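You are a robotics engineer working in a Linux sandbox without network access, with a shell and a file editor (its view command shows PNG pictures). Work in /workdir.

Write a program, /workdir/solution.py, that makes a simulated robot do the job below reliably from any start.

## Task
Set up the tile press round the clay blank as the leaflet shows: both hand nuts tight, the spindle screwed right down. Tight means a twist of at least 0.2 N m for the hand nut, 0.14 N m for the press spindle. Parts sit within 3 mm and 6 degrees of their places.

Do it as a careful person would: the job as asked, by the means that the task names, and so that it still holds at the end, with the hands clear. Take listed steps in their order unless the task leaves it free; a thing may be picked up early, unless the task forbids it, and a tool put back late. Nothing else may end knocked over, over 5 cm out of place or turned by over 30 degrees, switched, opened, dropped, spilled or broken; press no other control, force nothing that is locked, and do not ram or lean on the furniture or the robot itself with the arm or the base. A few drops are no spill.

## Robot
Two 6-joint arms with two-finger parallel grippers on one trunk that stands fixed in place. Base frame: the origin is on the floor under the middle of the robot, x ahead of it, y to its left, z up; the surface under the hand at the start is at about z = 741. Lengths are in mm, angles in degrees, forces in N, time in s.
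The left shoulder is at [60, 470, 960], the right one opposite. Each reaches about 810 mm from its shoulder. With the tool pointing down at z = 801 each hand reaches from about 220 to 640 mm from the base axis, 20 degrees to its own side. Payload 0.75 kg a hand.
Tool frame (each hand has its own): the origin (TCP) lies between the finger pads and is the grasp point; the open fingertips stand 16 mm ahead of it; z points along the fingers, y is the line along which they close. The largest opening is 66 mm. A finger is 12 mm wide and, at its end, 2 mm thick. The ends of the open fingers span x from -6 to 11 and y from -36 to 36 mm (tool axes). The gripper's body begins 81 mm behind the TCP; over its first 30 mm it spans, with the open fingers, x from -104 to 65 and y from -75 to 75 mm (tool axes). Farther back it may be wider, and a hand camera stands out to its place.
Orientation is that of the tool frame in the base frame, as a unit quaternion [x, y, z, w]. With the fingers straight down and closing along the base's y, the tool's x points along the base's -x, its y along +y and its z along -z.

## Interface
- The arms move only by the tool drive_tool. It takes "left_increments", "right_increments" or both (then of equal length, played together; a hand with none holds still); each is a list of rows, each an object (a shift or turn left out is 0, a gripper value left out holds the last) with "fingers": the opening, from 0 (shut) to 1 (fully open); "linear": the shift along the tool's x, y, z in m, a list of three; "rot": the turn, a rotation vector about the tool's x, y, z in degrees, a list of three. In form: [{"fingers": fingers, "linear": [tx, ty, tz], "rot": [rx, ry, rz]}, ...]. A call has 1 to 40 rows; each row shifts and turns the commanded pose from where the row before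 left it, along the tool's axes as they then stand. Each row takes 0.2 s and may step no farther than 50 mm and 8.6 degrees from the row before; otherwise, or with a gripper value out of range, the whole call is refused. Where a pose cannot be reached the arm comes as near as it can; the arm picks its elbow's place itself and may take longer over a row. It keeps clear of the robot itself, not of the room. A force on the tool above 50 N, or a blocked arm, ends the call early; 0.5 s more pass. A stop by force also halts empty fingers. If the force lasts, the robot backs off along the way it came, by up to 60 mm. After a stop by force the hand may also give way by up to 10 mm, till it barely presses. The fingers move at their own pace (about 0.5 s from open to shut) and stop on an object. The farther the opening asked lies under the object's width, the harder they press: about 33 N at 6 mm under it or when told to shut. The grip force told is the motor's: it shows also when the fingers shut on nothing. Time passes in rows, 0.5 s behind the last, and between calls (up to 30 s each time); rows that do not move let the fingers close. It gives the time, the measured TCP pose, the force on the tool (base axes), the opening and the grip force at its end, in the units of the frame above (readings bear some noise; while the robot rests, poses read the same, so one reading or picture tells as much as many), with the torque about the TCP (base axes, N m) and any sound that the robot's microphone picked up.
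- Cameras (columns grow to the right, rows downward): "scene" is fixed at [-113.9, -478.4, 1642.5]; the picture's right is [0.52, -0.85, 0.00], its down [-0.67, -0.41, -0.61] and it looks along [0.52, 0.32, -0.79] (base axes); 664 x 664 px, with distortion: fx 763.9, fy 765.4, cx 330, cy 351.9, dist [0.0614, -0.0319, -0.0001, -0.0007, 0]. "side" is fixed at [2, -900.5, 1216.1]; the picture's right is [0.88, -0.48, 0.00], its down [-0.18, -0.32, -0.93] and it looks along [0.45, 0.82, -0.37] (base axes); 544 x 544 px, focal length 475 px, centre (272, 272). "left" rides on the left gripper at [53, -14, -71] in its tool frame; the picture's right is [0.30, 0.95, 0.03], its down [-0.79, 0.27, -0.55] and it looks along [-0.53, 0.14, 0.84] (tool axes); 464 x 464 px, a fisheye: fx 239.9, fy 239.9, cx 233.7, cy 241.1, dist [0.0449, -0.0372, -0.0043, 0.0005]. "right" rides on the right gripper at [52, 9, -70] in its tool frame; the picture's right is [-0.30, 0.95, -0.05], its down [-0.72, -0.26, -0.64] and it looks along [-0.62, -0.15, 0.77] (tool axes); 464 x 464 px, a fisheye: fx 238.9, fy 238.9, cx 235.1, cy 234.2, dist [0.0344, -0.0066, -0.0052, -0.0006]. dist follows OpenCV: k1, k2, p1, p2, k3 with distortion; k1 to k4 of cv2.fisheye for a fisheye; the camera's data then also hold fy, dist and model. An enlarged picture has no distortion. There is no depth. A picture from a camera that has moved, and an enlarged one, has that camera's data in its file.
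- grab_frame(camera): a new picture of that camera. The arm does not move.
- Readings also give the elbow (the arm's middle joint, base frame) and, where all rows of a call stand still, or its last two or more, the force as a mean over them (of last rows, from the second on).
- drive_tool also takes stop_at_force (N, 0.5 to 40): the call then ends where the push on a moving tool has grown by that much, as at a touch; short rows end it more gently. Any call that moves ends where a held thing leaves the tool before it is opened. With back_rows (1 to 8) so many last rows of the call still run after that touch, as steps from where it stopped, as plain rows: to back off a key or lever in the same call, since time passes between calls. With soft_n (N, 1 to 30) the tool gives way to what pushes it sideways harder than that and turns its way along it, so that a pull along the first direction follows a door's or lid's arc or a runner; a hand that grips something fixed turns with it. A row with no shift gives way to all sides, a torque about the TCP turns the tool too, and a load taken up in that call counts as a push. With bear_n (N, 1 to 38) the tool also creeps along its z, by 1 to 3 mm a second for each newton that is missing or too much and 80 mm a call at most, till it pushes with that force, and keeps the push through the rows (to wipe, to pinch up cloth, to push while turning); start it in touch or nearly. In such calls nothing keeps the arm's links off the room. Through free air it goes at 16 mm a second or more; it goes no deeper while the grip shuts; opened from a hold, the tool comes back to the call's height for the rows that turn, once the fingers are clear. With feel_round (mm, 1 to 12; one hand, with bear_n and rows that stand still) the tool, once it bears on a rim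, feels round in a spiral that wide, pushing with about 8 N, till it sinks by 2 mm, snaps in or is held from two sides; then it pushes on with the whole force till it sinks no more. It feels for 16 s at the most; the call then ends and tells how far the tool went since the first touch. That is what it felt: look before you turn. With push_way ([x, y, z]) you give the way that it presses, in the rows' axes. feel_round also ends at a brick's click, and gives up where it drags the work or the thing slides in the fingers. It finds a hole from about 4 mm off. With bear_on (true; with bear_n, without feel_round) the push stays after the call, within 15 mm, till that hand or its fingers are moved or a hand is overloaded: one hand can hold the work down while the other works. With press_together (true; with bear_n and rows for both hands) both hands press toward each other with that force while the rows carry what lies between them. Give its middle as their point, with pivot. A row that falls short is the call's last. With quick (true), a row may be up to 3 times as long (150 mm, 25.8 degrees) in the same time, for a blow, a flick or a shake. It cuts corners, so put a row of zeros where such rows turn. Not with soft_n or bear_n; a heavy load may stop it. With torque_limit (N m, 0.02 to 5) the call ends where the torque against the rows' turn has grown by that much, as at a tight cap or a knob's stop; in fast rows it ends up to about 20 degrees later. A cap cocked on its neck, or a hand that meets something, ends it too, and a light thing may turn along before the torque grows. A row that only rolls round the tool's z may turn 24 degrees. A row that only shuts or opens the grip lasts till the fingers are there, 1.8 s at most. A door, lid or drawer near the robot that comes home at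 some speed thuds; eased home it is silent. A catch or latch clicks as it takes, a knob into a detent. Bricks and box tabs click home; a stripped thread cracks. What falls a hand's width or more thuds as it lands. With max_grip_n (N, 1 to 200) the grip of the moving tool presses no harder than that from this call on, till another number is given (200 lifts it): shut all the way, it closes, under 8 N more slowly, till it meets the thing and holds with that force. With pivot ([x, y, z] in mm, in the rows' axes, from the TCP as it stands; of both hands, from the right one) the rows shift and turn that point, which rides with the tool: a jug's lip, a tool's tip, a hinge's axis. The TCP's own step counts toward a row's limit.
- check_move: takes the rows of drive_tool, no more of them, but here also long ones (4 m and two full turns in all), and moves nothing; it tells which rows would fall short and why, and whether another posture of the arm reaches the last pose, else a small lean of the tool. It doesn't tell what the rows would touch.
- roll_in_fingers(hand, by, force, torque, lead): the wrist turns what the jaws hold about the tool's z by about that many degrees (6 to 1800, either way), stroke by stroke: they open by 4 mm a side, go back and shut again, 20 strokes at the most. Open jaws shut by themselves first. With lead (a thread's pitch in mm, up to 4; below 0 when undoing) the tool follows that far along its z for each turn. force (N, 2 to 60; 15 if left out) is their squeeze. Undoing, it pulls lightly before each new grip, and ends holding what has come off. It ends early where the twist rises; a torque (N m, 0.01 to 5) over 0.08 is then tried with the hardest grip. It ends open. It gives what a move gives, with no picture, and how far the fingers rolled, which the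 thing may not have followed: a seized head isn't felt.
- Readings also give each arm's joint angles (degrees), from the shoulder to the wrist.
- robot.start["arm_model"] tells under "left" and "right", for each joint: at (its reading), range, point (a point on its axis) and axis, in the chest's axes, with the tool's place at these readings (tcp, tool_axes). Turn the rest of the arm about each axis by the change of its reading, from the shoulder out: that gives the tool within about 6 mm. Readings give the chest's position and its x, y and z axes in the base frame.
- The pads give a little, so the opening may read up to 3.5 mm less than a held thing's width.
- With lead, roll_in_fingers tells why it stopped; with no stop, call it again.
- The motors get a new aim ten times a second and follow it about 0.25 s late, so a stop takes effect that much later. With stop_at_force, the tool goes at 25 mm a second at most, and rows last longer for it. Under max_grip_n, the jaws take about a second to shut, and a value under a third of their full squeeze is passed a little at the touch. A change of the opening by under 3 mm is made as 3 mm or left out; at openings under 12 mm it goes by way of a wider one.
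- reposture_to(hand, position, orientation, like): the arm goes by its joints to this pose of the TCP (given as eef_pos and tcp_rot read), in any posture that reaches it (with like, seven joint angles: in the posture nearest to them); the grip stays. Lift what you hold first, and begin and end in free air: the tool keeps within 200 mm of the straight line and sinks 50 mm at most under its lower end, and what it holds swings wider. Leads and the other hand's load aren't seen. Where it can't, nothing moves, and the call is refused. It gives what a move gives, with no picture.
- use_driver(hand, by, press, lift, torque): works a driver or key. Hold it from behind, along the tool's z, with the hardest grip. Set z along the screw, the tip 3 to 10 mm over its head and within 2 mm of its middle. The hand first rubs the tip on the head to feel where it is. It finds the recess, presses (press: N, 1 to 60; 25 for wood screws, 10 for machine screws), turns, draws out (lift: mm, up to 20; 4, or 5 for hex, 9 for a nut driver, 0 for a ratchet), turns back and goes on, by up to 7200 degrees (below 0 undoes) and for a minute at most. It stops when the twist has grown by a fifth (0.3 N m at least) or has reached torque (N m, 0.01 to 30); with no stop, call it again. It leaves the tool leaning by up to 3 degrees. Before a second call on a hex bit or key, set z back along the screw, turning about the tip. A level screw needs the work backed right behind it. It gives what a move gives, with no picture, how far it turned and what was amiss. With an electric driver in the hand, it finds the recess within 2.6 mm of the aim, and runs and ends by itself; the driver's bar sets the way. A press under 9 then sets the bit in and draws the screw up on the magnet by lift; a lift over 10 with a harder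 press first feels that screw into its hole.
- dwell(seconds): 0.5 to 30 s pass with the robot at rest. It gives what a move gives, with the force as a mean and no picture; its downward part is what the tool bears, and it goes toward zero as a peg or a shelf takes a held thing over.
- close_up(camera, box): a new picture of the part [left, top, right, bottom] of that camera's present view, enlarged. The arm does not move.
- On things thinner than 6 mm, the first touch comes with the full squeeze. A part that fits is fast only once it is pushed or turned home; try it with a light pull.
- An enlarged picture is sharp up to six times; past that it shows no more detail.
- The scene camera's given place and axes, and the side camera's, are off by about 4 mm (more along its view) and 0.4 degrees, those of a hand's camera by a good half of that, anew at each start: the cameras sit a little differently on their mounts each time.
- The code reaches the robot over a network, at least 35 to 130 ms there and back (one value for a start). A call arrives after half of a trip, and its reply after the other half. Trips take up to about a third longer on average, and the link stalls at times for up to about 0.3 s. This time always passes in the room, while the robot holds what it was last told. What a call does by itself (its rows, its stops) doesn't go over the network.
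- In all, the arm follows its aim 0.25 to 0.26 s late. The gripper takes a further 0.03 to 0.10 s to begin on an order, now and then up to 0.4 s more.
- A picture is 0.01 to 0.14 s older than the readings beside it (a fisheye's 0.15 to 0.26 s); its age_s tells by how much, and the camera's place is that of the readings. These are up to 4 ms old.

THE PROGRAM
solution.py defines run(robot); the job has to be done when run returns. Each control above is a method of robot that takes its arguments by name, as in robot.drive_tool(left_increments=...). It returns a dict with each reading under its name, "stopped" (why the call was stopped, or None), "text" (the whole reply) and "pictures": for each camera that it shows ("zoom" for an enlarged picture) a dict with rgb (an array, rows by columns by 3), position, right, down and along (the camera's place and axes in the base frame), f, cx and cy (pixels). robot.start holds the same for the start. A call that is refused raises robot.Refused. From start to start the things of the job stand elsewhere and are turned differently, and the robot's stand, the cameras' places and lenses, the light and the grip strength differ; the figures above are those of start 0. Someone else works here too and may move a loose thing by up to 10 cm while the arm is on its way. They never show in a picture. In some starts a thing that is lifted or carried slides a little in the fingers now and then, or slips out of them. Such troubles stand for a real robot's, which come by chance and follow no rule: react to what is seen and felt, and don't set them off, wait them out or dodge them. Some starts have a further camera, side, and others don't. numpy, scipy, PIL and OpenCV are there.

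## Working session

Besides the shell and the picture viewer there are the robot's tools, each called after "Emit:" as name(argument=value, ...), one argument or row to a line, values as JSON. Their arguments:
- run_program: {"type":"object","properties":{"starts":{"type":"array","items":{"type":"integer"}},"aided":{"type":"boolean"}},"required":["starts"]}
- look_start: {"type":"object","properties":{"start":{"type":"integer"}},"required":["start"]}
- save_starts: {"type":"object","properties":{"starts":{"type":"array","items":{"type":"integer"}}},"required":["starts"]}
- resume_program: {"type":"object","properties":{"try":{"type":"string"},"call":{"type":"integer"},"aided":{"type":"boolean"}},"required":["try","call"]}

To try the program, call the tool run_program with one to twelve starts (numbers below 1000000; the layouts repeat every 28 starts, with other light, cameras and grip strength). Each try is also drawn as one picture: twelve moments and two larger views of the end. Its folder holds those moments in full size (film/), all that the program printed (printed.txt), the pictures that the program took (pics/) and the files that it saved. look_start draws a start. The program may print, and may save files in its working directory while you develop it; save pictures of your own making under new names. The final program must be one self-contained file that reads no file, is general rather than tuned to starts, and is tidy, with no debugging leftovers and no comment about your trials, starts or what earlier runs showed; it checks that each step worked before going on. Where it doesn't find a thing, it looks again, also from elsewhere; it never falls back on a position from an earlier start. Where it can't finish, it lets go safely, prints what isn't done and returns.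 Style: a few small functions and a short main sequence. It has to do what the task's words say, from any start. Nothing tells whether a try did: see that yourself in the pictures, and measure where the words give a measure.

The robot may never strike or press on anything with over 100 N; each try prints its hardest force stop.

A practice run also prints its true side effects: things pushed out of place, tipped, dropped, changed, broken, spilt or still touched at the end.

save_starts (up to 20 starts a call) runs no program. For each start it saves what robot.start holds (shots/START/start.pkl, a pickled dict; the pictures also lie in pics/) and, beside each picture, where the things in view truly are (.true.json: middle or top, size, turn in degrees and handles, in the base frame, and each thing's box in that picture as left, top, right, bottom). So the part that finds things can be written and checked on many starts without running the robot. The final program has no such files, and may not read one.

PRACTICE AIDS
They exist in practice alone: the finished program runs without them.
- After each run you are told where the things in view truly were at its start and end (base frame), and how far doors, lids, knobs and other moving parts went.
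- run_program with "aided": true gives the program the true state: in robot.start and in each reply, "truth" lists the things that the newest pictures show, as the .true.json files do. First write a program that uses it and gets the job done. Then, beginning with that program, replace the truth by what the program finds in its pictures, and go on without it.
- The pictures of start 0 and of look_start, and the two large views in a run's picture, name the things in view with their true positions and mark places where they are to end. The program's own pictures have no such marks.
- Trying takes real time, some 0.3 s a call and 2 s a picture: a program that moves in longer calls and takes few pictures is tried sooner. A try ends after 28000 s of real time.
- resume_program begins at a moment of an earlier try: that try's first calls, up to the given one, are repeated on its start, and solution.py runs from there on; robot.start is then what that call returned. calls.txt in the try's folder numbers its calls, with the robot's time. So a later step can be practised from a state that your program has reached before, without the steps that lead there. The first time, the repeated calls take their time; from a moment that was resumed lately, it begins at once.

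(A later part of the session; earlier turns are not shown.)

View /tmp/a.png

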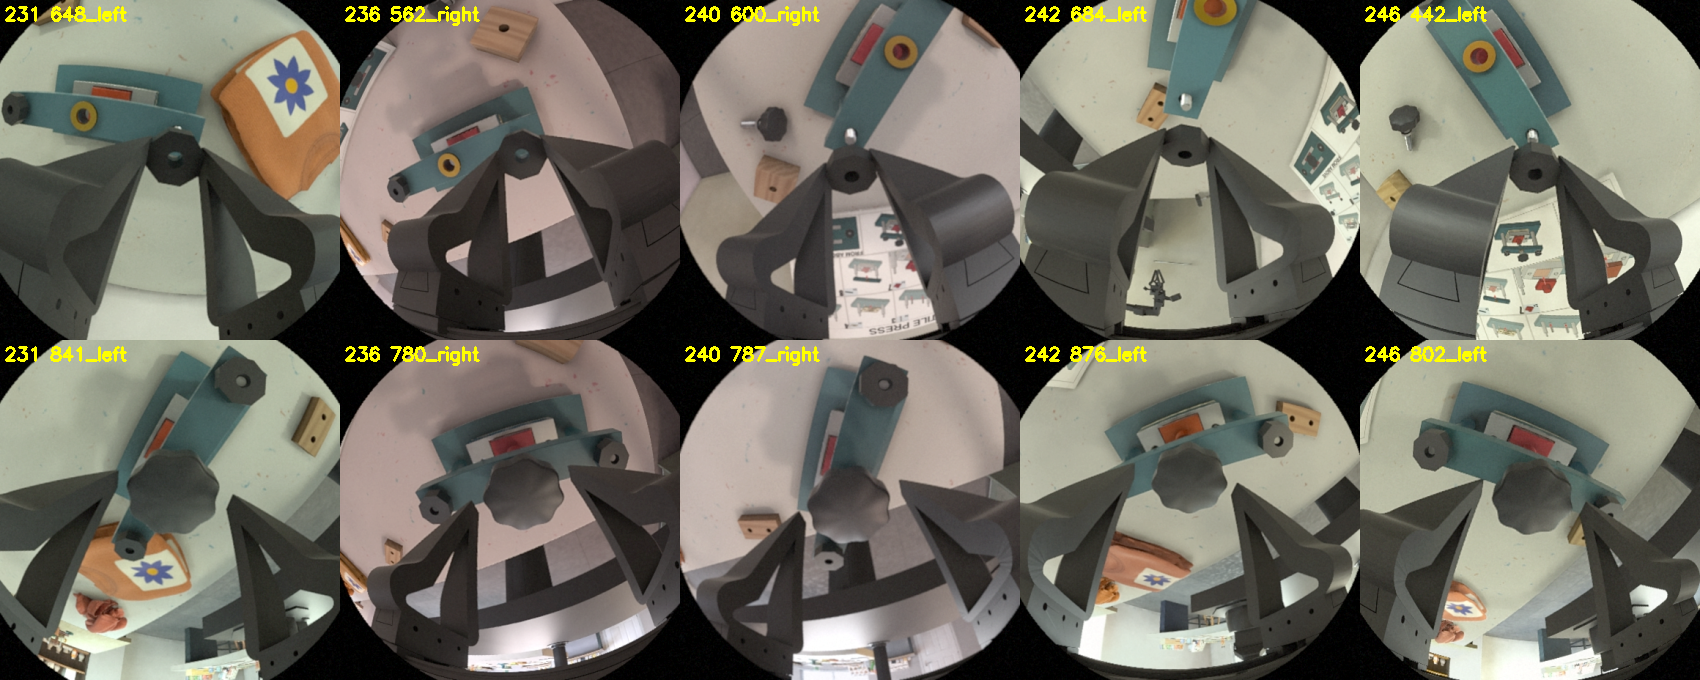

